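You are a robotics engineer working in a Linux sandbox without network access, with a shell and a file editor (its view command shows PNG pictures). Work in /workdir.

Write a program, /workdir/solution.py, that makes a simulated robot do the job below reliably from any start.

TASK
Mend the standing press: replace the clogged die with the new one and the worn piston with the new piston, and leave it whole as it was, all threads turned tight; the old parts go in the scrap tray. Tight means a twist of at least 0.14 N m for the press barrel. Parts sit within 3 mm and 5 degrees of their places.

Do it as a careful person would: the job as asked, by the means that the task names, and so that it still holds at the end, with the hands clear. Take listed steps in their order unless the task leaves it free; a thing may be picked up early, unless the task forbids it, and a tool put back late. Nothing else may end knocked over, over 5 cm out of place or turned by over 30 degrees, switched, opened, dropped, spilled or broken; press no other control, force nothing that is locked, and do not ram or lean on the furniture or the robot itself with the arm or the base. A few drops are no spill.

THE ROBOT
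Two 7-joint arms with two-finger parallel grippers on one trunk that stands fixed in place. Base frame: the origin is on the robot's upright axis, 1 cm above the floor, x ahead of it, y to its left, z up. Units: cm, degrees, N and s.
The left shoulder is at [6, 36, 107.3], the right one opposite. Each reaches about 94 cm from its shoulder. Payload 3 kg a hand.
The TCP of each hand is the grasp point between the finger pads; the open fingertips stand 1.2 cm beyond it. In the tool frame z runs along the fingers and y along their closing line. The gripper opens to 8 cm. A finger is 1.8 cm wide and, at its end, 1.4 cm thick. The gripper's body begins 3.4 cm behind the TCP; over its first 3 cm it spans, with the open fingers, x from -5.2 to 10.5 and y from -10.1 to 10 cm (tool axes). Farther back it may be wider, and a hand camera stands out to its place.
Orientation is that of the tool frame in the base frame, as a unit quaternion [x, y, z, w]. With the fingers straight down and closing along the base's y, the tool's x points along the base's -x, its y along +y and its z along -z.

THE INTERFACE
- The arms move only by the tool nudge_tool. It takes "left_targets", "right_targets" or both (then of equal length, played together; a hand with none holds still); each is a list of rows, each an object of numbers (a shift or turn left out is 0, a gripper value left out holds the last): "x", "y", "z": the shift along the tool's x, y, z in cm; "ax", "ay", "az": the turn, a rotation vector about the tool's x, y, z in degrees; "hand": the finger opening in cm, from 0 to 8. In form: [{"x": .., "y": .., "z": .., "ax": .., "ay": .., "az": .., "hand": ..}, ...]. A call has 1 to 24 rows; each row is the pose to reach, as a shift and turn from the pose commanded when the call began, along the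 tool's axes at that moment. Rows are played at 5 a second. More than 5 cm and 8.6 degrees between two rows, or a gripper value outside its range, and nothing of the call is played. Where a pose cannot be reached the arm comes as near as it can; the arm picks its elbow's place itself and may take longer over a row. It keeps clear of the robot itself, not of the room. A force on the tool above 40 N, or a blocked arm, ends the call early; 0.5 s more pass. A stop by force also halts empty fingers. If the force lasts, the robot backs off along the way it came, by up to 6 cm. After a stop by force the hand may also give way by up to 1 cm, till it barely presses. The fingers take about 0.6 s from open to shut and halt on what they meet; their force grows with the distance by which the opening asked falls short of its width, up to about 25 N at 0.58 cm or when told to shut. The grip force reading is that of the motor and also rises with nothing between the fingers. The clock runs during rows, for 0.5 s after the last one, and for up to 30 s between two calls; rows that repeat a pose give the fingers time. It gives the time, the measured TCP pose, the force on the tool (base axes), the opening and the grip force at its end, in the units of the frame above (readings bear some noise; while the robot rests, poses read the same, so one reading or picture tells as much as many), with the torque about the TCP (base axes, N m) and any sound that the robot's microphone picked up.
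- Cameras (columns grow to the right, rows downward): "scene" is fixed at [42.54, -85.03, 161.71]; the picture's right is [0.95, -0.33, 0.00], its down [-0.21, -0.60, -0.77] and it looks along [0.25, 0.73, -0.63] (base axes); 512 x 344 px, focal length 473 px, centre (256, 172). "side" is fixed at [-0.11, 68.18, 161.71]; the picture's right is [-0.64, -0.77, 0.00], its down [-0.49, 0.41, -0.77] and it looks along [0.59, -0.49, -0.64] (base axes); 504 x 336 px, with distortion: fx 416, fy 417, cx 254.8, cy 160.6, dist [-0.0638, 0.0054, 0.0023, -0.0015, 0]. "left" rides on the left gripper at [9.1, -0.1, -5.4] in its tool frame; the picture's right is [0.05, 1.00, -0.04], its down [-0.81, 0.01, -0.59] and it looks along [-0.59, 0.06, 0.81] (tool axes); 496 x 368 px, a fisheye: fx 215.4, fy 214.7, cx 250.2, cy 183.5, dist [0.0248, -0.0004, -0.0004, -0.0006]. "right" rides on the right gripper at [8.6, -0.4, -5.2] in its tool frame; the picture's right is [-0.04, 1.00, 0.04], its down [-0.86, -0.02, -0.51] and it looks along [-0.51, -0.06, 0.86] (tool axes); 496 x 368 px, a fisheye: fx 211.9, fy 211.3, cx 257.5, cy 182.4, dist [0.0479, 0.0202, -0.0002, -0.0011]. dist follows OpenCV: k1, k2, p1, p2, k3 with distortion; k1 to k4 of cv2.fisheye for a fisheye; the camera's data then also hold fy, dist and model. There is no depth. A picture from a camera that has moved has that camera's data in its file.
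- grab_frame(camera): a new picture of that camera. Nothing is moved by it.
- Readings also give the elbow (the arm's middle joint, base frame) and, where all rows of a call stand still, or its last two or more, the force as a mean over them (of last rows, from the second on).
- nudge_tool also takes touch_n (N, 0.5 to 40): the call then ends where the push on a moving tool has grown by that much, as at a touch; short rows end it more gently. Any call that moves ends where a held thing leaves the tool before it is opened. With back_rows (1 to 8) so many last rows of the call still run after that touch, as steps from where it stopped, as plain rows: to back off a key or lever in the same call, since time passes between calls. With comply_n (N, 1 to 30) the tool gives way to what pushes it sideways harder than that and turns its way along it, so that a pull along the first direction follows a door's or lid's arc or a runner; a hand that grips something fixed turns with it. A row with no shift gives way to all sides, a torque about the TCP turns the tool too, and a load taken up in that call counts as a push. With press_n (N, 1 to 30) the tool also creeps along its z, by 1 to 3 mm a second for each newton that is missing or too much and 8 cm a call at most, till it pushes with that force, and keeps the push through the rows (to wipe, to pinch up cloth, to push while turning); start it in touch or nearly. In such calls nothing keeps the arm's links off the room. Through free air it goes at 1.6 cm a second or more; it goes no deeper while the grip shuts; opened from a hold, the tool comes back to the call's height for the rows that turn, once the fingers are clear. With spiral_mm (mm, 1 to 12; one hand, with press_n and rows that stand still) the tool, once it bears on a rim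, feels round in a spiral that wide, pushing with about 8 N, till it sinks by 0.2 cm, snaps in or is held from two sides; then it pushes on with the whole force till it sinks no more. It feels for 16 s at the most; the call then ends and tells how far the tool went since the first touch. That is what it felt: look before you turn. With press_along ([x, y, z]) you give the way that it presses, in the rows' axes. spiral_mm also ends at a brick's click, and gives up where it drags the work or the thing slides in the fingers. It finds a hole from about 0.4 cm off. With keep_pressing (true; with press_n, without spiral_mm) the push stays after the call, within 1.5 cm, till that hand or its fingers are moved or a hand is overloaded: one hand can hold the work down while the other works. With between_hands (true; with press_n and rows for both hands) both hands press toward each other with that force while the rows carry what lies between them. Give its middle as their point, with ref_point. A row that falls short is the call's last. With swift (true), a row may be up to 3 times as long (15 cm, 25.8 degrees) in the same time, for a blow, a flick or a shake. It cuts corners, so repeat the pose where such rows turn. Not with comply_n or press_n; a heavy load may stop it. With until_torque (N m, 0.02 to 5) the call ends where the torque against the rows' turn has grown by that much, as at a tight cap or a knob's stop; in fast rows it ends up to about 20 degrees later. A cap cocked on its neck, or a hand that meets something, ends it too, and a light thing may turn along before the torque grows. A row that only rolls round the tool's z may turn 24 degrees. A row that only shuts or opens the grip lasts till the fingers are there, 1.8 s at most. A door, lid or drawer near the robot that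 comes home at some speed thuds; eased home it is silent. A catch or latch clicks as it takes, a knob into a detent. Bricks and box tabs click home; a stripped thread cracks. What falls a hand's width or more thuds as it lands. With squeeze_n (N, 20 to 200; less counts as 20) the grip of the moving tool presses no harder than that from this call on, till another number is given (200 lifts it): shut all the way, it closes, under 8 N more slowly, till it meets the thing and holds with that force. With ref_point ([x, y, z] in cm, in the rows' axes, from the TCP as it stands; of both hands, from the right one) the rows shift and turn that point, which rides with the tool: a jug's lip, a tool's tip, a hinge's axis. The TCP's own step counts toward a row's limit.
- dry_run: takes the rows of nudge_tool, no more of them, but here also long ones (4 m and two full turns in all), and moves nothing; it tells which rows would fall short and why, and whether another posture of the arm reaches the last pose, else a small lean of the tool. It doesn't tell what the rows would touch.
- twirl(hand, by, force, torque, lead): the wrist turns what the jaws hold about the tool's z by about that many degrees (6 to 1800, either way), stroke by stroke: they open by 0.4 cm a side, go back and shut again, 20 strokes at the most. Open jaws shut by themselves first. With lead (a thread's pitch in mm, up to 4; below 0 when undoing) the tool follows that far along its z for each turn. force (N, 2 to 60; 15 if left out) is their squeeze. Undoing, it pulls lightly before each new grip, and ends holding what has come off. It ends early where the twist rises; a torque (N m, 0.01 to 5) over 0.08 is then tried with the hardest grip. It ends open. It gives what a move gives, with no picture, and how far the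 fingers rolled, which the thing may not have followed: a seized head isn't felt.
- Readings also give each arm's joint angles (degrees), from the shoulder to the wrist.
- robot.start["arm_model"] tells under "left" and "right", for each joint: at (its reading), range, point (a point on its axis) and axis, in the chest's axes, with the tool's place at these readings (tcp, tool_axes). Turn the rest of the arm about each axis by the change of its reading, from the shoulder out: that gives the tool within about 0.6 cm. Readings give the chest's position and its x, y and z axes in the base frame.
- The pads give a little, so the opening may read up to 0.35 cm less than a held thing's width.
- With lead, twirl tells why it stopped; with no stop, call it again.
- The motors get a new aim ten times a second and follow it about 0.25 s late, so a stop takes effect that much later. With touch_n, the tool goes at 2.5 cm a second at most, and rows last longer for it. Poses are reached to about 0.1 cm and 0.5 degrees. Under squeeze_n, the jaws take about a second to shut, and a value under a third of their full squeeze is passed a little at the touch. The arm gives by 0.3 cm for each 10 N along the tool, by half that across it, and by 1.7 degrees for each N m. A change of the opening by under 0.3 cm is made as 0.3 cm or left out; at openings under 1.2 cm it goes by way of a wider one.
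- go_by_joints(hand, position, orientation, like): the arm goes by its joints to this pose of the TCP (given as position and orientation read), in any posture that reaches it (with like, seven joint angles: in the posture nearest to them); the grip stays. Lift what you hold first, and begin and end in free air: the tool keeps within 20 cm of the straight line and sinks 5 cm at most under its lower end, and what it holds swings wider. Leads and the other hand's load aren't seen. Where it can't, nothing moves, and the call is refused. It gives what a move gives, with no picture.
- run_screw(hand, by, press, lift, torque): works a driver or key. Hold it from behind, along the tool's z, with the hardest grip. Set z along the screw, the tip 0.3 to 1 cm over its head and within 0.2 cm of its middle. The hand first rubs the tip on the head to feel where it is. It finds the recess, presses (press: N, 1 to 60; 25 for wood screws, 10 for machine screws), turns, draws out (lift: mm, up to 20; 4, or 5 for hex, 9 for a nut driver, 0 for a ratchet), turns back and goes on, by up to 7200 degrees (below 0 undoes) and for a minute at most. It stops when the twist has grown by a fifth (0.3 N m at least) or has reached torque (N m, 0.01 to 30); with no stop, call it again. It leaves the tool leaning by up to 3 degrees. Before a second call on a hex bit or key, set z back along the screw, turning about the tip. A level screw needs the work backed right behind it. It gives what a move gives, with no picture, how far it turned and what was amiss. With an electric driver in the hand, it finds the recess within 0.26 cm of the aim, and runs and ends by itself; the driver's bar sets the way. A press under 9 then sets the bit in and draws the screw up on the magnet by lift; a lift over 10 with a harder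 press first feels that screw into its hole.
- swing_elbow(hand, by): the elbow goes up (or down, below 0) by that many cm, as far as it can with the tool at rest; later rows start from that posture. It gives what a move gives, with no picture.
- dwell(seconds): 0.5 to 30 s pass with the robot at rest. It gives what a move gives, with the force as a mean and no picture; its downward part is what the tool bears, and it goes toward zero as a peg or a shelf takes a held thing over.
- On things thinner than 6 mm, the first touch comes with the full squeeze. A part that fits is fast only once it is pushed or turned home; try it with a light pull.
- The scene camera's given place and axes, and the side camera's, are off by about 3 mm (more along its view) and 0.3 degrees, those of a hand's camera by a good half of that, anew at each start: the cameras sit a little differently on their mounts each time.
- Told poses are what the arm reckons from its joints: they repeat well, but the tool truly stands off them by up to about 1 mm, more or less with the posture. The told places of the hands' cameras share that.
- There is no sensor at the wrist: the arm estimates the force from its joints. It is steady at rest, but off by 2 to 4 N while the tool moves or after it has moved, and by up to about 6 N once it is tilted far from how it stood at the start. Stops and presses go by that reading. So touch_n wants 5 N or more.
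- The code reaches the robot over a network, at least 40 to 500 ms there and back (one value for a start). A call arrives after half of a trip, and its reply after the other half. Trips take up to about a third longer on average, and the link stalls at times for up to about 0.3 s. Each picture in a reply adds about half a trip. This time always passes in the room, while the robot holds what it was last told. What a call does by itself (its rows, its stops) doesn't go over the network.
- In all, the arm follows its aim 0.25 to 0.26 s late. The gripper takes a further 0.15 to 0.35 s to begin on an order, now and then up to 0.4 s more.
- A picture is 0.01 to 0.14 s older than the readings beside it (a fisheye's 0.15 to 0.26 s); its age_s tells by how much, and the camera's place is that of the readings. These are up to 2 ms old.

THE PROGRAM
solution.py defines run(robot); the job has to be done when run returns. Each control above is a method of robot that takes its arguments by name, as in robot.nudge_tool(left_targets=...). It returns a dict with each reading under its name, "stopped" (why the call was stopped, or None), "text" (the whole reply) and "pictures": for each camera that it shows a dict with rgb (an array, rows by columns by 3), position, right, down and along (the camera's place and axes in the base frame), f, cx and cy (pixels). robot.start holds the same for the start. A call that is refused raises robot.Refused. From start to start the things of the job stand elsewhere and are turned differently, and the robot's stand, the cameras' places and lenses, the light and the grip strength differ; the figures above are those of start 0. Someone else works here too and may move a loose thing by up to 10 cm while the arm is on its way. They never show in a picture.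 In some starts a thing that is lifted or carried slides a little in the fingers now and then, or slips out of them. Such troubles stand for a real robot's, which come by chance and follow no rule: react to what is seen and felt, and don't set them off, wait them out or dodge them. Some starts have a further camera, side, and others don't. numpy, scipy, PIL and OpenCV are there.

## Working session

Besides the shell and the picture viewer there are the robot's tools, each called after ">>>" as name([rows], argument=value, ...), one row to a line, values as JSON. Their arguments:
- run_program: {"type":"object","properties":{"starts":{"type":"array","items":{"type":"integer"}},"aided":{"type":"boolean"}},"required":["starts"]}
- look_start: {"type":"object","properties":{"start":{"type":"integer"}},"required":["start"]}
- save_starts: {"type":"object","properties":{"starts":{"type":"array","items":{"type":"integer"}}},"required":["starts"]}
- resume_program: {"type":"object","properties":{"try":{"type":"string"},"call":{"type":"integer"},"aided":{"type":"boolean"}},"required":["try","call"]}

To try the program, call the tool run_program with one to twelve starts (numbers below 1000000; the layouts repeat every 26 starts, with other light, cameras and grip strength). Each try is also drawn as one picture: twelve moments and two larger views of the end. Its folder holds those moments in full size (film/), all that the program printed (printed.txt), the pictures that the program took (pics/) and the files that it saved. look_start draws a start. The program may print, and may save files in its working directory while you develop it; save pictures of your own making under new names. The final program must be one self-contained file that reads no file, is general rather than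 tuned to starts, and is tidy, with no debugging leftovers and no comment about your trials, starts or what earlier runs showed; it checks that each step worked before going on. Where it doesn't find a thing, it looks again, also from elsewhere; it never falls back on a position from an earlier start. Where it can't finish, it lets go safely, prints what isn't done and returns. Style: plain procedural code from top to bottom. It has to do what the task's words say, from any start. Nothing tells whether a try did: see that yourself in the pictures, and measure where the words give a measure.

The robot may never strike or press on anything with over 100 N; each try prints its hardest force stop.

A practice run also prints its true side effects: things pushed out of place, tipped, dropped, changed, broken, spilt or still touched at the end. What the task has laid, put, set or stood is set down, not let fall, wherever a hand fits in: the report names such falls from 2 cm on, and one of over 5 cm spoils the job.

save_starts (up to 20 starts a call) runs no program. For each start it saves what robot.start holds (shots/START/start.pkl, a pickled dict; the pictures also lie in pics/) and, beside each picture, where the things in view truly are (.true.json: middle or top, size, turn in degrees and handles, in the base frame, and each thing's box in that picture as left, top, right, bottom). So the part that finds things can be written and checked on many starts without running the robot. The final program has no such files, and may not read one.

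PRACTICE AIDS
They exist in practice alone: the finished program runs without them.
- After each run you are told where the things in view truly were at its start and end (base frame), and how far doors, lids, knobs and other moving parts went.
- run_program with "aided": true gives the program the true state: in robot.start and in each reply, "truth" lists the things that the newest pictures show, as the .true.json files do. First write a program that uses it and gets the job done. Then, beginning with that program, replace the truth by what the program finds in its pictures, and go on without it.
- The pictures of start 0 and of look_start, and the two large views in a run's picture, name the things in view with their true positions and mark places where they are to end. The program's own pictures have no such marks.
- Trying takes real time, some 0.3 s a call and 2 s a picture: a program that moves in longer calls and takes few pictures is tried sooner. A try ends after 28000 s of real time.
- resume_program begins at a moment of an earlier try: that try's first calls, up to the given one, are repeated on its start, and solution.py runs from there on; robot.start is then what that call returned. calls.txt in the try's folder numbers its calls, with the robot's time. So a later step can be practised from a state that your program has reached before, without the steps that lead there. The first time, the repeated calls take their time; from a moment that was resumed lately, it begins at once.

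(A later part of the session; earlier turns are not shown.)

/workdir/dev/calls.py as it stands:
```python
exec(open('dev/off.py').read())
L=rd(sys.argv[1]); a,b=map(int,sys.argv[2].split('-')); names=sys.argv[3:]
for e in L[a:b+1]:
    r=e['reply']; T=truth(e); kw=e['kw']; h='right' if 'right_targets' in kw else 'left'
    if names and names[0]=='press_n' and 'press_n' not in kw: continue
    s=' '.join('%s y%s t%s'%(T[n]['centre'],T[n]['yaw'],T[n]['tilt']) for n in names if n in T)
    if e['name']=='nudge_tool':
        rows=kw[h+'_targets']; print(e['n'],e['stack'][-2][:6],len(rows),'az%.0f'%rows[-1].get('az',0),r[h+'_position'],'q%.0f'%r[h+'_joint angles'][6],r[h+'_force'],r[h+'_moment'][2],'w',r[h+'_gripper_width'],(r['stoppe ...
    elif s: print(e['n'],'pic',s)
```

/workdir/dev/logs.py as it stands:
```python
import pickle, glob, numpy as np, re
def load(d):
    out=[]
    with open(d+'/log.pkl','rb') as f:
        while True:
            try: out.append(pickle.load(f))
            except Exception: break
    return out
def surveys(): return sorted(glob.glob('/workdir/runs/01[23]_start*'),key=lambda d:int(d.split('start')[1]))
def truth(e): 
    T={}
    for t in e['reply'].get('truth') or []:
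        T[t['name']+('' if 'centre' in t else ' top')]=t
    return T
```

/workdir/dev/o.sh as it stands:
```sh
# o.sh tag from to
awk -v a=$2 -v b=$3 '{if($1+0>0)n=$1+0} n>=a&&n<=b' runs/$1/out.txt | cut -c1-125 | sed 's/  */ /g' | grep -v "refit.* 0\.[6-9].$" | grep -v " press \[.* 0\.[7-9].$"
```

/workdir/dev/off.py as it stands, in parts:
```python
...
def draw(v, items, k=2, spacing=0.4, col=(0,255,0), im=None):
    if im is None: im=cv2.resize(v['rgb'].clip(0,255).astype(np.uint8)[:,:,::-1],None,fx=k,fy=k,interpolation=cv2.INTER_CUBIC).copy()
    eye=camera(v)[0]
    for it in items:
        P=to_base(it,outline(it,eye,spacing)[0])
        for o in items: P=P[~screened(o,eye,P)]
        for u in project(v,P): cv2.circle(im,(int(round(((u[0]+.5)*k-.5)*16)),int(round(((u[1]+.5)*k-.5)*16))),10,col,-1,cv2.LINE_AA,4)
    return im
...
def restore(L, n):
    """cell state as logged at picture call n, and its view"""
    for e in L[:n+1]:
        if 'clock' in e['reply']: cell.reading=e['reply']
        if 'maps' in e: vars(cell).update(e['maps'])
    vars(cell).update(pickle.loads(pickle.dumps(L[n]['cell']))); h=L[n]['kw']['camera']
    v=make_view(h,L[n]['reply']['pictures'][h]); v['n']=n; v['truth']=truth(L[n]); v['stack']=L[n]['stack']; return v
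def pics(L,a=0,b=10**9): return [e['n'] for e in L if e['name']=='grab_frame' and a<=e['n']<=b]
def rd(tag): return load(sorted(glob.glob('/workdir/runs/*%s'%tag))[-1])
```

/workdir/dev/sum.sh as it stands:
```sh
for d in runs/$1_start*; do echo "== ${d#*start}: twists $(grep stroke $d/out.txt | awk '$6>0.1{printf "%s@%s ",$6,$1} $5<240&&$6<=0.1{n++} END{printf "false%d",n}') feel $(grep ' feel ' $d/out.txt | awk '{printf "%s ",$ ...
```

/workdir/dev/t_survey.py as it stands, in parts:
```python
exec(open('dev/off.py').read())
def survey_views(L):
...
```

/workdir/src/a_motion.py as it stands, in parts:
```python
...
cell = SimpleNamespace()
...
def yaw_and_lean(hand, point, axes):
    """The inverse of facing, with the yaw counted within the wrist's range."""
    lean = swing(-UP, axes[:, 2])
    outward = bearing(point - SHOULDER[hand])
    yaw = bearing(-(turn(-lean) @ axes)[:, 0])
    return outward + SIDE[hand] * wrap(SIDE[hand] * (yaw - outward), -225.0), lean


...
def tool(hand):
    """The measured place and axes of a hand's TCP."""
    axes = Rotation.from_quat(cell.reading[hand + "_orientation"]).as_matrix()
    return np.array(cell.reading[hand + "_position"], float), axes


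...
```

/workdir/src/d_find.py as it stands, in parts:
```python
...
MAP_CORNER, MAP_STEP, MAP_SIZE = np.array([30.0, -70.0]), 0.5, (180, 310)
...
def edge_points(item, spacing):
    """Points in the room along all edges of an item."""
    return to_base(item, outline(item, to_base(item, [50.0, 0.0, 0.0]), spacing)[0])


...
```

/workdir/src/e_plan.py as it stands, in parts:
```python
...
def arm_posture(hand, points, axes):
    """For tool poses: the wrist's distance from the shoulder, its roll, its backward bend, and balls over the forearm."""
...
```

>>> run_program(starts=[229,232,233,234,235,236,237,238,239,240,241,242])

```text
start 229: the program ran to its end; ended at 1126 s after 607 calls; force stops 0; side effects: none; picture: runs/025_start229/film.png
truly, at the start (base frame, cm): press stand middle [77.2, 15.3, 80.8], turned -73.0 degrees; new die middle [67.7, 35.6, 75.1], turned -140.0 degrees; new piston middle [76.1, 38.6, 76.7], turned -45.0 degrees; press bar middle [77.2, 15.3, 87.1], turned -73.0 degrees; press barrel middle [77.2, 15.3, 81.1], turned -73.0 degrees; worn piston middle [77.2, 15.3, 83.0], turned -73.0 degrees; scrap tray top [74.2, -10.1, 73.6], turned -74.0 degrees; spares block middle [69.7, 37.5, 74.6], turned -73.0 degrees; scrap tray middle [74.2, -10.1, 74.5], turned -74.0 degrees; square tray middle [73.1, -33.4, 74.7], turned -84.0 degrees
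truly, at the end (base frame, cm): press stand middle [77.4, 15.4, 80.8], turned -73.0 degrees; new die middle [77.3, 15.4, 78.9], turned -64.0 degrees; new piston middle [77.4, 15.4, 83.0], turned -59.0 degrees; press bar middle [77.4, 15.4, 87.1], turned -73.0 degrees; press barrel middle [77.4, 15.4, 81.1], turned 151.0 degrees; clogged die middle [76.1, -9.5, 74.3], turned -120.0 degrees; worn piston middle [70.4, -8.1, 77.1], turned -99.0 degrees; scrap tray top [74.2, -10.1, 73.6], turned -74.0 degrees; folded red t-shirt middle [66.3, 57.3, 76.3], turned -83.0 degrees; folded white t-shirt middle [66.0, 57.6, 74.2], turned -85.0 degrees; spares block middle [69.7, 37.5, 74.6], turned -73.0 degrees; square tray middle [73.1, -33.4, 74.7], turned -84.0 degrees
The press is mended. | 608 calls 1373 s

start 232: the program ran to its end; ended at 1067 s after 538 calls; force stops 0; side effects: none; picture: runs/025_start232/film.png
truly, at the start (base frame, cm): press stand middle [63.8, 5.1, 82.2], turned -93.0 degrees; new die middle [72.1, 26.3, 76.1], turned 26.0 degrees; new piston middle [73.3, 35.0, 77.7], turned -19.0 degrees; press bar middle [63.8, 5.1, 88.9], turned -93.0 degrees; press barrel middle [63.8, 5.1, 82.5], turned -93.0 degrees; worn piston middle [63.8, 5.1, 84.5], turned -93.0 degrees; scrap tray top [76.0, -18.0, 74.4], turned -87.0 degrees; spares block middle [71.7, 26.9, 75.5], turned -47.0 degrees; scrap tray middle [76.0, -18.0, 75.4], turned -87.0 degrees
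truly, at the end (base frame, cm): press stand middle [64.0, 5.1, 82.2], turned -93.0 degrees; new die middle [64.0, 5.1, 80.1], turned 42.0 degrees; new piston middle [64.0, 5.1, 84.5], turned -53.0 degrees; press bar middle [64.0, 5.1, 88.9], turned -94.0 degrees; press barrel middle [64.0, 5.1, 82.5], turned -2.0 degrees; clogged die middle [80.3, -17.8, 75.2], turned -130.0 degrees; worn piston middle [72.5, -14.9, 78.1], turned -110.0 degrees; scrap tray top [76.0, -18.0, 74.4], turned -87.0 degrees; folded red t-shirt middle [62.6, 50.2, 77.2], turned -81.0 degrees; folded white t-shirt middle [62.3, 50.5, 75.1], turned -83.0 degrees; square tray middle [72.7, -40.2, 75.5], turned -82.0 degrees
The press is mended. | 539 calls 1341 s

start 233: the program ran to its end; ended at 1057 s after 629 calls; force stops 0; side effects: none; picture: runs/025_start233/film.png
truly, at the start (base frame, cm): press stand middle [67.7, 24.7, 82.3], turned -77.0 degrees; new die middle [72.0, 43.1, 76.4], turned 89.0 degrees; new piston middle [65.5, 49.7, 78.0], turned 126.0 degrees; press bar middle [67.7, 24.7, 88.8], turned -77.0 degrees; press barrel middle [67.7, 24.7, 82.7], turned -149.0 degrees; worn piston middle [67.7, 24.7, 84.5], turned -77.0 degrees; scrap tray top [75.2, 1.5, 74.9], turned -91.0 degrees
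truly, at the end (base frame, cm): press stand middle [67.6, 24.7, 82.3], turned -77.0 degrees; new die middle [67.6, 24.7, 80.2], turned 142.0 degrees; new piston middle [67.6, 24.7, 84.5], turned 119.0 degrees; press bar middle [67.7, 24.8, 88.8], turned -77.0 degrees; press barrel middle [67.6, 24.7, 82.5], turned -1.0 degrees; clogged die middle [75.5, -1.8, 75.6], turned -150.0 degrees; worn piston middle [72.7, 4.7, 78.4], turned -90.0 degrees; scrap tray top [75.2, 1.5, 74.9], turned -91.0 degrees; folded red t-shirt middle [62.0, 69.2, 77.5], turned -75.0 degrees; spares block middle [72.7, 50.3, 75.9], turned -118.0 degrees; folded white t-shirt middle [61.7, 69.5, 75.5], turned -78.0 degrees
The press is mended. | 630 calls 1329 s

start 234: the program ran to its end; ended at 1082 s after 559 calls; force stops 0; side effects: none; picture: runs/025_start234/film.png
truly, at the start (base frame, cm): press stand middle [66.0, 9.6, 80.5], turned -87.0 degrees; new die middle [80.2, 30.3, 74.9], turned -109.0 degrees; new piston middle [67.2, 27.4, 76.4], turned -162.0 degrees; press bar middle [66.0, 9.6, 86.7], turned -87.0 degrees; press barrel middle [66.0, 9.6, 80.8], turned -87.0 degrees; worn piston middle [66.0, 9.6, 82.7], turned -87.0 degrees; scrap tray top [71.0, -13.9, 73.5], turned -90.0 degrees; scrap tray middle [71.0, -13.9, 74.6], turned -90.0 degrees; square tray middle [73.0, -36.6, 74.4], turned -85.0 degrees; metal ring mould middle [77.0, 6.4, 74.0], turned -95.0 degrees; spares block middle [76.3, 32.0, 74.4], turned -88.0 degrees; metal ring mould middle [90.2, -20.0, 74.0], turned -152.0 degrees; folded red t-shirt middle [68.3, 54.2, 76.2], turned -84.0 degrees; folded white t-shirt middle [68.0, 54.6, 74.1], turned -87.0 degrees
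truly, at the end (base frame, cm): press stand middle [66.2, 9.7, 80.5], turned -88.0 degrees; new die middle [66.2, 9.7, 78.6], turned -117.0 degrees; new piston middle [66.2, 9.7, 82.7], turned -150.0 degrees; press bar middle [66.3, 9.6, 86.7], turned -88.0 degrees; press barrel middle [66.2, 9.7, 80.8], turned -114.0 degrees; clogged die middle [74.5, -14.0, 74.2], turned -120.0 degrees; worn piston middle [67.9, -12.6, 76.9], turned -100.0 degrees; scrap tray top [71.0, -13.9, 73.5], turned -90.0 degrees; folded red t-shirt middle [68.3, 54.2, 76.2], turned -84.0 degrees; folded white t-shirt middle [68.0, 54.6, 74.1], turned -87.0 degrees; square tray middle [73.0, -36.6, 74.4], turned -85.0 degrees
The press is mended. | 560 calls 1372 s

start 235: the program ran to its end; ended at 1004 s after 536 calls; force stops 0; side effects: none; picture: runs/025_start235/film.png
truly, at the start (base frame, cm): press stand middle [72.2, 3.9, 81.6], turned -110.0 degrees; new die middle [81.9, 26.1, 74.5], turned -169.0 degrees; new piston middle [82.2, 32.2, 77.3], turned -56.0 degrees; press bar middle [72.2, 3.9, 88.1], turned -110.0 degrees; press barrel middle [72.2, 3.9, 81.9], turned -110.0 degrees; worn piston middle [72.2, 3.9, 83.8], turned -110.0 degrees; scrap tray top [71.7, -19.9, 74.1], turned -112.0 degrees; scrap tray middle [71.7, -19.9, 75.1], turned -112.0 degrees; spares block middle [70.6, 27.9, 75.2], turned -84.0 degrees
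truly, at the end (base frame, cm): press stand middle [72.4, 4.0, 81.6], turned -110.0 degrees; new die middle [72.4, 4.1, 79.5], turned -159.0 degrees; new piston middle [72.4, 4.0, 83.8], turned -86.0 degrees; press bar middle [72.5, 4.0, 88.1], turned -110.0 degrees; press barrel middle [72.4, 4.0, 81.9], turned 167.0 degrees; clogged die middle [75.2, -21.0, 74.8], turned -150.0 degrees; worn piston middle [69.8, -16.3, 77.7], turned -100.0 degrees; scrap tray top [71.7, -19.9, 74.1], turned -112.0 degrees; folded red t-shirt middle [73.2, 49.0, 76.9], turned -88.0 degrees; square tray middle [71.9, -45.1, 75.1], turned -87.0 degrees; folded white t-shirt middle [72.9, 49.3, 74.8], turned -90.0 degrees; spares block middle [70.6, 27.9, 75.2], turned -84.0 degrees
The press is mended. | 537 calls 1257 s

start 236: the program ran to its end; ended at 1045 s after 637 calls; force stops 0; side effects: none; picture: runs/025_start236/film.png
truly, at the start (base frame, cm): press stand middle [62.3, 14.1, 81.8], turned -68.0 degrees; new die middle [65.5, 36.5, 76.0], turned 169.0 degrees; new piston middle [76.2, 41.7, 75.5], turned 92.0 degrees; press bar middle [62.3, 14.1, 88.1], turned -68.0 degrees; press barrel middle [62.3, 14.1, 82.1], turned -68.0 degrees; worn piston middle [62.3, 14.1, 83.9], turned -68.0 degrees; scrap tray top [82.2, -4.7, 74.5], turned -92.0 degrees; folded red t-shirt middle [61.5, 59.8, 77.2], turned -77.0 degrees; spares block middle [68.5, 35.2, 75.5], turned -90.0 degrees; folded white t-shirt middle [61.1, 60.1, 75.1], turned -79.0 degrees; square tray middle [77.6, -29.6, 75.5], turned -78.0 degrees
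truly, at the end (base frame, cm): press stand middle [62.4, 14.2, 81.8], turned -70.0 degrees; new die middle [62.4, 14.2, 79.8], turned 88.0 degrees; new piston middle [62.4, 14.1, 83.9], turned -36.0 degrees; press bar middle [62.4, 14.2, 88.1], turned -71.0 degrees; press barrel middle [62.4, 14.2, 82.0], turned 16.0 degrees; clogged die middle [78.6, -4.3, 75.2], turned 54.0 degrees; worn piston middle [82.4, -7.9, 78.0], turned -104.0 degrees; scrap tray top [82.2, -4.7, 74.5], turned -92.0 degrees; folded red t-shirt middle [61.5, 59.8, 77.2], turned -77.0 degrees; folded white t-shirt middle [61.1, 60.1, 75.1], turned -79.0 degrees; spares block middle [68.5, 35.2, 75.5], turned -90.0 degrees
The press is mended. | 638 calls 1322 s

start 237: the program ran to its end; ended at 975 s after 565 calls; force stops 0; side effects: none; picture: runs/025_start237/film.png
truly, at the start (base frame, cm): press stand middle [61.8, 12.0, 82.0], turned -89.0 degrees; new die middle [76.3, 37.9, 76.6], turned -23.0 degrees; new piston middle [69.0, 33.1, 78.1], turned 79.0 degrees; press bar middle [61.8, 12.0, 87.9], turned -89.0 degrees; press barrel middle [61.8, 12.0, 82.3], turned 129.0 degrees; worn piston middle [61.8, 12.0, 84.0], turned -89.0 degrees; scrap tray top [73.9, -9.1, 75.2], turned -89.0 degrees; scrap tray middle [73.9, -9.1, 76.2], turned -89.0 degrees; spares block middle [73.3, 37.1, 76.1], turned -70.0 degrees; folded red t-shirt middle [65.9, 56.1, 77.9], turned -82.0 degrees; square tray middle [74.3, -35.5, 76.1], turned -84.0 degrees; folded white t-shirt middle [65.6, 56.5, 75.9], turned -85.0 degrees; metal ring mould middle [89.7, -18.0, 75.9], turned -157.0 degrees; metal ring mould middle [76.2, 8.6, 75.9], turned -93.0 degrees
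truly, at the end (base frame, cm): press stand middle [62.0, 12.0, 82.0], turned -90.0 degrees; new piston middle [62.0, 12.0, 84.0], turned 59.0 degrees; press bar middle [62.0, 12.0, 87.9], turned -90.0 degrees; press barrel middle [62.0, 12.0, 82.2], turned 12.0 degrees; clogged die middle [76.3, -9.0, 75.9], turned -167.0 degrees; worn piston middle [70.8, -9.0, 78.5], turned -110.0 degrees; scrap tray top [73.9, -9.1, 75.2], turned -89.0 degrees; folded red t-shirt middle [65.9, 56.1, 77.9], turned -82.0 degrees; folded white t-shirt middle [65.6, 56.5, 75.9], turned -85.0 degrees; spares block middle [73.3, 37.1, 76.1], turned -70.0 degrees; square tray middle [74.3, -35.5, 76.1], turned -84.0 degrees
The press is mended. | 566 calls 1266 s

start 238: the program ran to its end; ended at 2455 s after 1417 calls; force stops 0; side effects: none; picture: runs/025_start238/film.png
truly, at the start (base frame, cm): press stand middle [67.3, 14.2, 81.0], turned -96.0 degrees; new die middle [86.9, 29.4, 74.2], turned 13.0 degrees; new piston middle [87.4, 18.5, 74.8], turned 72.0 degrees; press bar middle [67.3, 14.2, 87.3], turned -96.0 degrees; press barrel middle [67.3, 14.2, 81.4], turned 151.0 degrees; worn piston middle [67.3, 14.2, 83.2], turned -96.0 degrees; scrap tray top [77.8, -21.1, 73.9], turned -99.0 degrees; metal ring mould middle [77.5, -2.5, 74.4], turned -109.0 degrees; scrap tray middle [77.8, -21.1, 74.9], turned -99.0 degrees; metal ring mould middle [81.8, -35.7, 74.4], turned 170.0 degrees; square tray middle [62.7, -43.0, 74.9], turned -100.0 degrees
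truly, at the end (base frame, cm): press stand middle [68.5, 18.9, 81.0], turned -100.0 degrees; new die middle [68.5, 18.8, 79.1], turned -7.0 degrees; new piston middle [84.0, 6.1, 74.8], turned -151.0 degrees; press bar middle [61.9, -16.1, 74.2], turned -86.0 degrees; press barrel middle [68.5, 18.9, 81.3], turned -137.0 degrees; clogged die middle [80.6, -21.1, 74.6], turned -150.0 degrees; worn piston middle [74.7, -16.7, 77.3], turned -110.0 degrees; scrap tray top [77.8, -21.1, 73.9], turned -99.0 degrees; square tray middle [62.7, -43.0, 74.9], turned -100.0 degrees
Stopped, as too many tries. Not done: install new piston, install bar, inspect bar, scrap  | 1418 calls 2682 s

start 239: the program ran to its end; ended at 918 s after 563 calls; force stops 0; side effects: none; picture: runs/025_start239/film.png
truly, at the start (base frame, cm): press stand middle [66.4, -9.2, 81.6], turned -92.0 degrees; new die middle [74.5, 12.0, 76.0], turned -143.0 degrees; new piston middle [79.0, 16.6, 77.5], turned -170.0 degrees; press bar middle [66.4, -9.2, 87.6], turned -92.0 degrees; press barrel middle [66.4, -9.2, 81.8], turned -92.0 degrees; worn piston middle [66.4, -9.2, 83.6], turned -92.0 degrees; scrap tray top [76.9, -32.6, 74.6], turned -89.0 degrees; square tray middle [62.3, -54.3, 75.6], turned -98.0 degrees; scrap tray middle [76.9, -32.6, 75.6], turned -89.0 degrees; spares block middle [72.4, 14.5, 75.5], turned -95.0 degrees; metal ring mould middle [83.4, -46.6, 75.1], turned -155.0 degrees
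truly, at the end (base frame, cm): press stand middle [66.7, -9.1, 81.6], turned -94.0 degrees; new die middle [66.7, -9.1, 79.6], turned -106.0 degrees; new piston middle [66.7, -9.1, 83.6], turned 176.0 degrees; press bar middle [66.7, -9.2, 87.6], turned -94.0 degrees; press barrel middle [66.7, -9.1, 81.8], turned -74.0 degrees; clogged die middle [73.7, -32.3, 75.3], turned -142.0 degrees; worn piston middle [80.1, -28.6, 77.9], turned -120.0 degrees; scrap tray top [76.9, -32.6, 74.6], turned -89.0 degrees; square tray middle [62.3, -54.3, 75.6], turned -98.0 degrees; folded red t-shirt middle [77.2, 35.4, 77.3], turned -96.0 degrees
The press is mended. | 564 calls 1188 s

start 240: the program ran to its end; ended at 1040 s after 581 calls; force stops 0; side effects: none; picture: runs/025_start240/film.png
truly, at the start (base frame, cm): press stand middle [60.8, 7.2, 80.8], turned -75.0 degrees; new die middle [66.6, 32.0, 75.3], turned 127.0 degrees; new piston middle [71.5, 35.0, 78.0], turned -1.0 degrees; press bar middle [60.8, 7.2, 86.9], turned -75.0 degrees; press barrel middle [60.8, 7.2, 81.3], turned -97.0 degrees; worn piston middle [60.8, 7.2, 82.9], turned -75.0 degrees; scrap tray top [78.5, -10.2, 73.9], turned -63.0 degrees; spares block middle [67.9, 35.2, 74.8], turned -74.0 degrees; folded red t-shirt middle [62.4, 53.8, 76.6], turned -79.0 degrees; folded white t-shirt middle [62.0, 54.1, 74.5], turned -82.0 degrees; scrap tray middle [78.5, -10.2, 75.0], turned -63.0 degrees; square tray middle [75.4, -39.2, 74.8], turned -78.0 degrees; metal ring mould middle [75.2, 6.9, 74.6], turned -90.0 degrees
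truly, at the end (base frame, cm): press stand middle [61.0, 7.2, 80.8], turned -76.0 degrees; new die middle [61.0, 7.2, 78.9], turned -159.0 degrees; new piston middle [61.1, 7.2, 82.9], turned -27.0 degrees; press bar middle [61.0, 7.2, 86.9], turned -76.0 degrees; press barrel middle [61.0, 7.2, 81.1], turned 106.0 degrees; clogged die middle [77.4, -9.3, 74.6], turned -50.0 degrees; worn piston middle [75.5, -13.7, 77.3], turned -90.0 degrees; scrap tray top [78.5, -10.2, 73.9], turned -63.0 degrees; folded red t-shirt middle [62.4, 53.8, 76.6], turned -79.0 degrees; folded white t-shirt middle [62.0, 54.1, 74.5], turned -82.0 degrees; spares block middle [67.9, 35.2, 74.8], turned -74.0 degrees; square tray middle [75.4, -39.2, 74.8], turned -78.0 degrees
The press is mended. | 582 calls 1363 s

start 241: the program ran to its end; ended at 1019 s after 545 calls; force stops 0; side effects: none; picture: runs/025_start241/film.png
truly, at the start (base frame, cm): press stand middle [64.0, 0.5, 81.2], turned -96.0 degrees; new die middle [72.9, 17.8, 74.4], turned 34.0 degrees; new piston middle [71.1, 26.4, 77.1], turned 135.0 degrees; press bar middle [64.0, 0.5, 87.3], turned -96.0 degrees; press barrel middle [64.0, 0.5, 81.5], turned -96.0 degrees; worn piston middle [64.0, 0.5, 83.3], turned -96.0 degrees; scrap tray top [68.5, -22.6, 74.2], turned -96.0 degrees; scrap tray middle [68.5, -22.6, 75.3], turned -96.0 degrees; square tray middle [68.1, -44.0, 75.1], turned -92.0 degrees; metal ring mould middle [77.2, -1.8, 74.8], turned -101.0 degrees
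truly, at the end (base frame, cm): press stand middle [64.1, 0.5, 81.2], turned -96.0 degrees; new piston middle [64.2, 0.5, 83.3], turned 109.0 degrees; press bar middle [64.1, 0.5, 87.3], turned -96.0 degrees; press barrel middle [64.1, 0.5, 81.4], turned -14.0 degrees; clogged die middle [72.3, -22.7, 74.9], turned -130.0 degrees; worn piston middle [65.9, -21.2, 77.6], turned -110.0 degrees; scrap tray top [68.5, -22.6, 74.2], turned -96.0 degrees; square tray middle [68.1, -44.0, 75.1], turned -92.0 degrees; folded red t-shirt middle [74.4, 46.7, 76.9], turned -91.0 degrees; folded white t-shirt middle [74.1, 47.1, 74.8], turned -94.0 degrees
The press is mended. | 546 calls 1284 s

start 242: the program ran to its end; ended at 986 s after 540 calls; force stops 0; side effects: none; picture: runs/025_start242/film.png
truly, at the start (base frame, cm): press stand middle [68.7, 16.4, 81.6], turned -85.0 degrees; new die middle [71.1, 35.2, 76.2], turned -42.0 degrees; new piston middle [65.5, 40.1, 77.7], turned -17.0 degrees; press bar middle [68.7, 16.4, 87.6], turned -85.0 degrees; press barrel middle [68.7, 16.4, 81.9], turned -85.0 degrees; worn piston middle [68.7, 16.4, 83.7], turned -85.0 degrees; scrap tray top [79.9, -7.3, 74.9], turned -89.0 degrees; spares block middle [71.4, 39.0, 75.7], turned -98.0 degrees; scrap tray middle [79.9, -7.3, 75.9], turned -89.0 degrees; metal ring mould middle [78.0, 12.9, 75.4], turned -88.0 degrees; folded red t-shirt middle [64.4, 59.6, 77.5], turned -78.0 degrees
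truly, at the end (base frame, cm): press stand middle [68.7, 16.6, 81.6], turned -86.0 degrees; new die middle [68.7, 16.6, 79.8], turned 2.0 degrees; new piston middle [68.7, 16.6, 83.7], turned -23.0 degrees; press bar middle [68.7, 16.6, 87.6], turned -86.0 degrees; press barrel middle [68.7, 16.6, 81.9], turned -151.0 degrees; clogged die middle [78.2, -5.1, 75.5], turned -27.0 degrees; worn piston middle [83.6, -5.5, 78.1], turned -120.0 degrees; scrap tray top [79.9, -7.3, 74.9], turned -89.0 degrees; folded red t-shirt middle [64.4, 59.6, 77.5], turned -78.0 degrees; folded white t-shirt middle [64.0, 59.9, 75.5], turned -81.0 degrees; spares block middle [71.4, 39.0, 75.7], turned -98.0 degrees
The press is mended. | 541 calls 1228 s
```

```bash
cd /workdir; sh dev/sum.sh 025 2>&1 | cut -c1-200; grep -h true_up runs/025*/out.txt | awk '{printf "%s ",$3}'; echo; sh dev/o.sh 025_start238 50 130 | grep locate; grep -n "stand " runs/025_start238/out.txt | head -30
```

```text
== 229: twists 0.24@516 false2 feel -0.26 -0.03 -0.03 -0.02 0.00  pecks 3 2 3 3 bumps 
   362 tighten barrel: lifting the barrel was stopped ( the held thing left the tool; the commanded pose is now 
== 232: twists 0.23@446 false0 feel 0.10 -0.02 -0.02 -0.02 0.01  pecks 3 2 3 3 bumps 
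== 233: twists 0.17@425 0.14@455 0.22@468 0.20@479 0.21@491 false2 feel 0.19 -0.01 -0.01 0.02 0.01  pecks 3 3 0 3 7 bumps 
   511 install new piston: the left hand stopped on its way ( the held thing left the tool; the commanded pose i
== 234: twists 0.28@473 false6 feel 0.48 -0.03 -0.01 -0.00 0.01  pecks 3 2 3 3 bumps 
== 235: twists 0.26@443 false3 feel 0.03 -0.03 -0.04 0.01 -0.03  pecks 3 2 3 3 bumps 
== 236: twists 0.19@471 0.16@483 0.38@493 false0 feel 0.01 -0.01 -0.01 -0.00 0.01  pecks 4 2 3 3 bumps 
== 237: twists 0.19@469 0.29@481 false1 feel 0.22 -0.02 -0.01 0.02 0.02  pecks 3 2 3 3 bumps 
   90 put_aside bar: the left hand stopped on its way ( the held thing left the tool; the commanded pose is now
== 238: twists 0.27@455 false2 feel -0.24 0.02 0.00  pecks 3 3 bumps 
   506 install new piston: the hand met something on its way to the new piston
   571 install new piston: the hand met something on its way to the new piston
   633 install new piston: the left hand stopped on its way ( the arm was blocked (hand on something outside); t
   635 install new piston: the left hand stopped on its way ( the arm was blocked (hand on something outside); t
   676 install new piston: the left hand stopped on its way ( the arm was blocked (hand on something outside); t
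   678 install new piston: the left hand stopped on its way ( the arm was blocked (hand on something outside); t
   715 install new piston: the left hand stopped on its way ( the arm was blocked (hand on something outside); t
   717 install new piston: the left hand stopped on its way ( the arm was blocked (hand on something outside); t
   758 install new piston: the left hand stopped on its way ( the arm was blocked; the commanded pose is now the
   760 install new piston: the left hand stopped on its way ( the arm was blocked (hand on something outside); t
   801 install new piston: the left hand stopped on its way ( the arm was blocked (hand on something outside); t
   803 install new piston: the left hand stopped on its way ( the arm was blocked (hand on something outside); t
== 239: twists 0.22@445 0.21@457 0.34@470 false1 feel 0.03 -0.01 0.01 0.02 0.01  pecks 3 2 3 3 bumps 
== 240: twists 0.20@439 0.17@463 0.13@475 0.12@485 0.20@494 false1 feel 0.23 -0.01 -0.01 0.03 0.03  pecks 3 2 3 3 bumps 
== 241: twists 0.29@454 false3 feel -0.07 0.00 -0.02 0.00 0.01  pecks 3 2 3 3 bumps 
== 242: twists 0.31@448 false0 feel -0.03 0.04 -0.01 0.02 0.02  pecks 3 2 3 3 bumps 
0.85 0.86 0.83 0.82 0.85 0.76 0.83 0.84 0.87 0.88 0.83 0.86 0.86 0.86 0.83 0.80 0.87 0.83 0.84 0.86 0.80 0.80 0.81 0.81 
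52 locate block -> [80.35 25.52 73.41] t0 0.83
52 locate new piston -> [87.2 18.58 74.76] t86 0.70
52 locate new die -> [86.87 29.43 74.06] t0 0.78
52 locate block -> [80.35 25.52 73.41] t0 0.83
64 locate new piston -> [87.27 18.56 74.78] t86 0.74
73 locate new die -> [86.87 29.41 74.06] t0 0.83
15:77    stand True [ 0.01 -0.02] -0.0
24:102    stand True [0.05 0.  ] -0.1
33:131    stand True [-0.05  0.03] 0.1
52:255    stand True [0.14 0.03] 0.0
83:320    stand True [-0.06  0.02] 0.0
99:352    stand True [-0.    0.01] 0.0
103:371    stand True [-0.03  0.04] 0.1
109:455    stand True [ 0.07 -0.04] -0.1
135:537    stand True [-0.01 -0.14] -0.3
```

```bash
cd /workdir && sh dev/o.sh 025_start238 460 722 | grep -v "== install\|== put_aside\|== seek\|== shove" | cut -c1-110;  python dev/calls.py 025_start238 503-510; python dev/calls.py 025_start238 568-574; python dev/calls.py 025_start238 630-636
```

```text
462 lower left -> 0.00
463 feel left -> 0.00
464 == pick new piston left lean24 c24.4 t767
476 grasp [-2.54 -0. -0.05] p-109.9 w2.78
478 == set_down t792
478 == set_down t792
482 check_grasp -> 0.00
482 grasp [-2.54 -0. -0.05] p-109.9 w2.78
485 lower left -> 0.06
502 locate new piston -> [68. 34.08 74.84] t86 0.79
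503 == pick new piston left lean21 c13.6 t832
install new piston: the hand met something on its way to the new piston
520 locate new piston -> [67.97 34.09 74.81] t87 0.79
531 locate new piston -> [67.97 34.08 74.81] t87 0.78
532 == pick new piston left lean7 c18.2 t891
537 stand True [-0.01 -0.14] -0.3
542 grasp [ 1.49 -0. 0.63] p-80.1 w2.21
544 == set_down t916
544 == set_down t916
546 check_grasp -> 0.00
546 grasp [ 1.49 -0. 0.63] p-80.1 w2.21
549 lower left -> 0.01
566 locate new piston -> [66.1 34.07 74.81] t87 0.78
567 == pick new piston left lean48 c14.5 t950
install new piston: the hand met something on its way to the new piston
585 locate new piston -> [66.09 34.08 74.83] t86 0.75
596 locate new piston -> [66.09 34.08 74.77] t86 0.78
597 == pick new piston left lean19 c9.7 t1010
606 grasp [-2.6 -0. 1.87] p-69.9 w2.81
608 == set_down t1030
608 == set_down t1030
612 check_grasp -> 0.00
612 grasp [-2.6 -0. 1.87] p-69.9 w2.81
615 lower left -> -0.03
629 locate new piston -> [84.14 5.97 74.84] t87 0.76
630 == pick new piston left lean47 c7.0 t1067
633 STOP stopped in row 7 (left hand): the arm was blocked (hand on something outside); the commanded pose is 
install new piston: the left hand stopped on its way (stopped in row 7 (left hand): the arm was blocked (hand 
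634 == pick new piston left lean47 c11.0 t1080
635 STOP stopped in row 2 (left hand): the arm was blocked (hand on something outside); the commanded pose is 
install new piston: the left hand stopped on its way (stopped in row 2 (left hand): the arm was blocked (hand 
636 == pick new piston left lean17 c6.0 t1084
647 grasp [-2.63 0. 1.8 ] p-70.0 w2.78
649 == set_down t1108
649 == set_down t1108
651 check_grasp -> 0.00
651 grasp [-2.63 0. 1.8 ] p-70.0 w2.78
654 lower left -> 0.05
671 locate new piston -> [83.94 4.14 74.81] t87 0.71
672 == pick new piston left lean47 c7.0 t1138
676 STOP stopped in row 7 (left hand): the arm was blocked (hand on something outside); the commanded pose is 
install new piston: the left hand stopped on its way (stopped in row 7 (left hand): the arm was blocked (hand 
677 == pick new piston left lean47 c11.0 t1153
678 STOP stopped in row 2 (left hand): the arm was blocked (hand on something outside); the commanded pose is 
install new piston: the left hand stopped on its way (stopped in row 2 (left hand): the arm was blocked (hand 
679 == pick new piston left lean17 c6.2 t1157
690 grasp [-2.57 0. 1.85] p-69.9 w2.78
692 == set_down t1181
692 == set_down t1181
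694 check_grasp -> 0.08
694 grasp [-2.57 0. 1.85] p-69.9 w2.78
697 lower left -> 0.02
711 locate new piston -> [84.08 6.03 74.82] t88 0.76
712 == pick new piston left lean48 c7.0 t1212
715 STOP stopped in row 7 (left hand): the arm was blocked (hand on something outside); the commanded pose is 
install new piston: the left hand stopped on its way (stopped in row 7 (left hand): the arm was blocked (hand 
716 == pick new piston left lean48 c11.0 t1225
717 STOP stopped in row 2 (left hand): the arm was blocked (hand on something outside); the commanded pose is 
install new piston: the left hand stopped on its way (stopped in row 2 (left hand): the arm was blocked (hand 
718 == pick new piston left lean18 c6.0 t1229
503 reach_ 2 az0 [68.01, 34.04, 89.42] q-132 [0.7, -0.2, -0.7] -0.09 w 5.08  
504 move 10 az-57 [67.65, 36.89, 79.89] q-82 [-0.6, 0.1, 1.0] -0.01 w 5.08  
507 move 1 az-0 [67.73, 36.88, 78.92] q-82 [-0.4, 0.2, 0.5] -0.09 w 5.08  
508 move 16 az-0 [67.68, 36.99, 76.05] q-81 [-1.2, -0.3, 1.3] -0.04 w 5.08 ped in row 1 
509 move 6 az-0 [67.63, 36.98, 80.06] q-82 [-1.2, -1.0, -0.3] -0.34 w 5.08  
510 views_ 2 az0 [67.64, 36.97, 80.06] q-82 [-1.3, -0.7, -0.5] -0.34 w 7.98  
568 move 24 az-156 [64.98, 35.75, 81.48] q-20 [-0.7, -0.4, 1.8] -0.14 w 4.07  
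569 move 11 az-74 [64.54, 36.68, 79.29] q22 [-0.4, -2.8, 0.6] 0.04 w 4.07  
572 move 1 az0 [64.4, 36.71, 78.22] q20 [0.2, -1.0, 1.2] -0.14 w 4.07  
573 move 15 az-0 [64.43, 36.73, 75.54] q17 [-0.7, -0.8, 0.4] -0.13 w 4.07 ped in row 1 
574 move 6 az0 [64.41, 36.66, 79.44] q22 [-0.7, -0.9, -1.7] -0.22 w 4.07  
630 reach_ 2 az0 [80.12, 7.03, 86.43] q-164 [-0.9, 0.1, 0.4] -0.18 w 5.11  
631 move 5 az-0 [80.01, 7.02, 99.52] q-170 [-1.9, 0.2, -0.2] -0.26 w 5.11  
632 move 11 az41 [82.63, 8.63, 99.45] q-208 [0.5, -0.9, -0.8] -0.18 w 5.11  
633 move 7 az0 [82.69, 8.59, 85.31] q-209 [-0.2, -1.8, 0.3] -0.21 w 5.11 ped in row 7 
634 reach_ 2 az0 [82.7, 8.59, 85.32] q-209 [-0.4, -1.8, 0.3] -0.22 w 5.11  
635 move 3 az-0 [82.98, 8.56, 85.61] q-209 [-0.4, -1.7, 0.3] -0.23 w 5.11 ped in row 2 
636 reach_ 2 az0 [82.98, 8.57, 85.6] q-209 [-0.5, -1.9, 0.3] -0.22 w 5.11  
```

View /workdir/runs/025_start238/film.png

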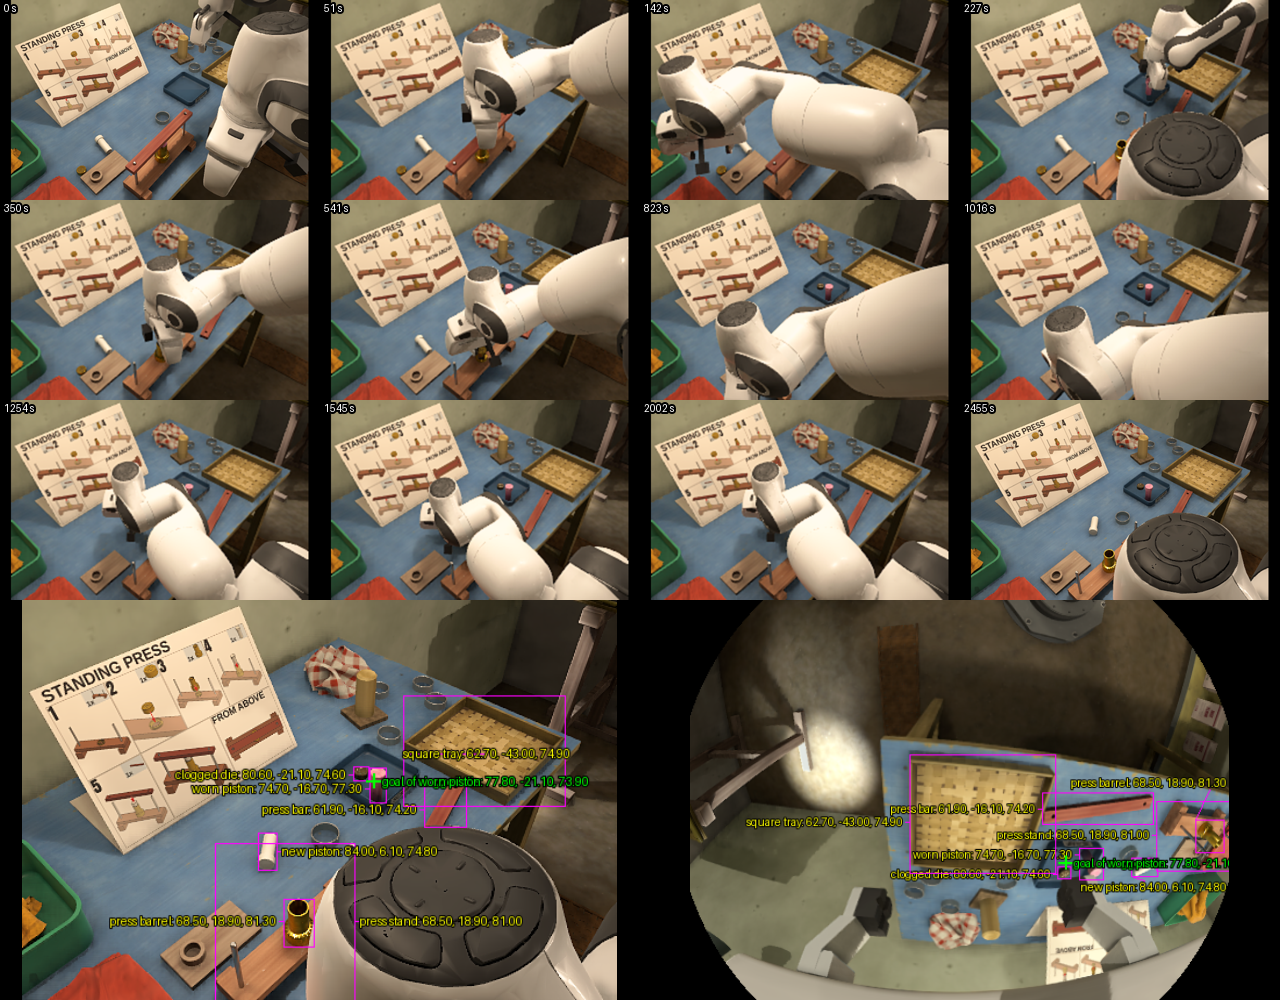

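```bash
cd /workdir && cat > /tmp/a.py <<'E'
exec(open('dev/off.py').read())
L=rd('025_start238')
for n in (504,508,569,573,631,632,633,676):
    r=L[n]['reply']
    cell.reading=r; p,A=tool('left'); s,roll,b,_,_=arm_posture('left',p[None],A[None])
    print(n,r['left_joint angles'],r['left_elbow'],'pred',s,roll,b,'%.0f'%yaw_and_lean('left',p,A)[0],yaw_and_lean('left',p,A)[1]); 
ims=[]
for n in (470,506,571):
    v=restore(L,pics(L,0,n)[-1]); ims.append(draw(v,list(cell.things.values()),1,.6))
im=np.dstack([cell.bare*80,cell.bare*80,np.clip(cell.clutter[0]*25,0,255)]).astype(np.uint8)
k=3; im=cv2.resize(im,None,fx=k,fy=k,interpolation=0)
for it in cell.things.values():
    for p in edge_points(it,.5): cv2.circle(im,tuple((((p[:2]-MAP_CORNER)/MAP_STEP+.5)*k).astype(int)[::-1].tolist()),1,(0,255,0),-1)
im=np.ascontiguousarray(im[::-1,::-1][:450]); top=np.hstack(ims); M=np.zeros((450,top.shape[1],3),np.uint8); M[:,:im.shape[1]]=im; cv2.imwrite('v/a.png',np.vstack([top,M]))
E
python /tmp/a.py
```

```text
504 [-23.7, 36.4, 18.8, 123.5, -20.5, 3.2, -82.1] [29.99, 43.6, 128.1] pred [49.23] [-132.94] [-0.69] -92 [ -6.68 -20.     0.  ]
508 [-20.1, 41.6, 14.7, 120.9, -21.7, 0.2, -81.4] [32.0, 43.29, 125.68] pred [50.87] [-139.88] [-0.6] -92 [ -6.29 -19.57   0.  ]
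569 [-33.8, 36.8, 29.1, 121.3, 86.1, 24.6, 22.5] [28.8, 46.4, 128.28] pred [48.99] [22.82] [-0.2] 116 [-36.58 -30.16   0.  ]
573 [-33.1, 42.6, 28.2, 118.3, 88.5, 23.6, 17.1] [30.5, 47.29, 125.71] pred [50.22] [18.41] [-0.13] 116 [-36.64 -30.07   0.  ]
631 [14.6, 68.9, 29.9, 22.4, -27.4, 91.4, -169.8] [35.99, 23.9, 111.98] pred [71.82] [-174.02] [-1.] -195 [-0.34  0.05  0.  ]
632 [-30.5, 68.8, 68.5, 83.0, -44.0, 28.4, -208.2] [36.19, 44.92, 115.91] pred [63.96] [95.37] [-0.7] -238 [-39.95 -24.72   0.  ]
633 [-28.5, 86.1, 67.4, 77.4, -58.5, 24.3, -209.0] [37.48, 44.52, 106.29] pred [65.37] [80.4] [-0.56] -239 [-40.16 -24.46   0.  ]
676 [-27.8, 91.9, 73.3, 74.6, -65.9, 29.3, -209.1] [37.51, 43.71, 103.9] pred [65.9] [80.8] [-0.58] -241 [-40.86 -22.8    0.  ]
```

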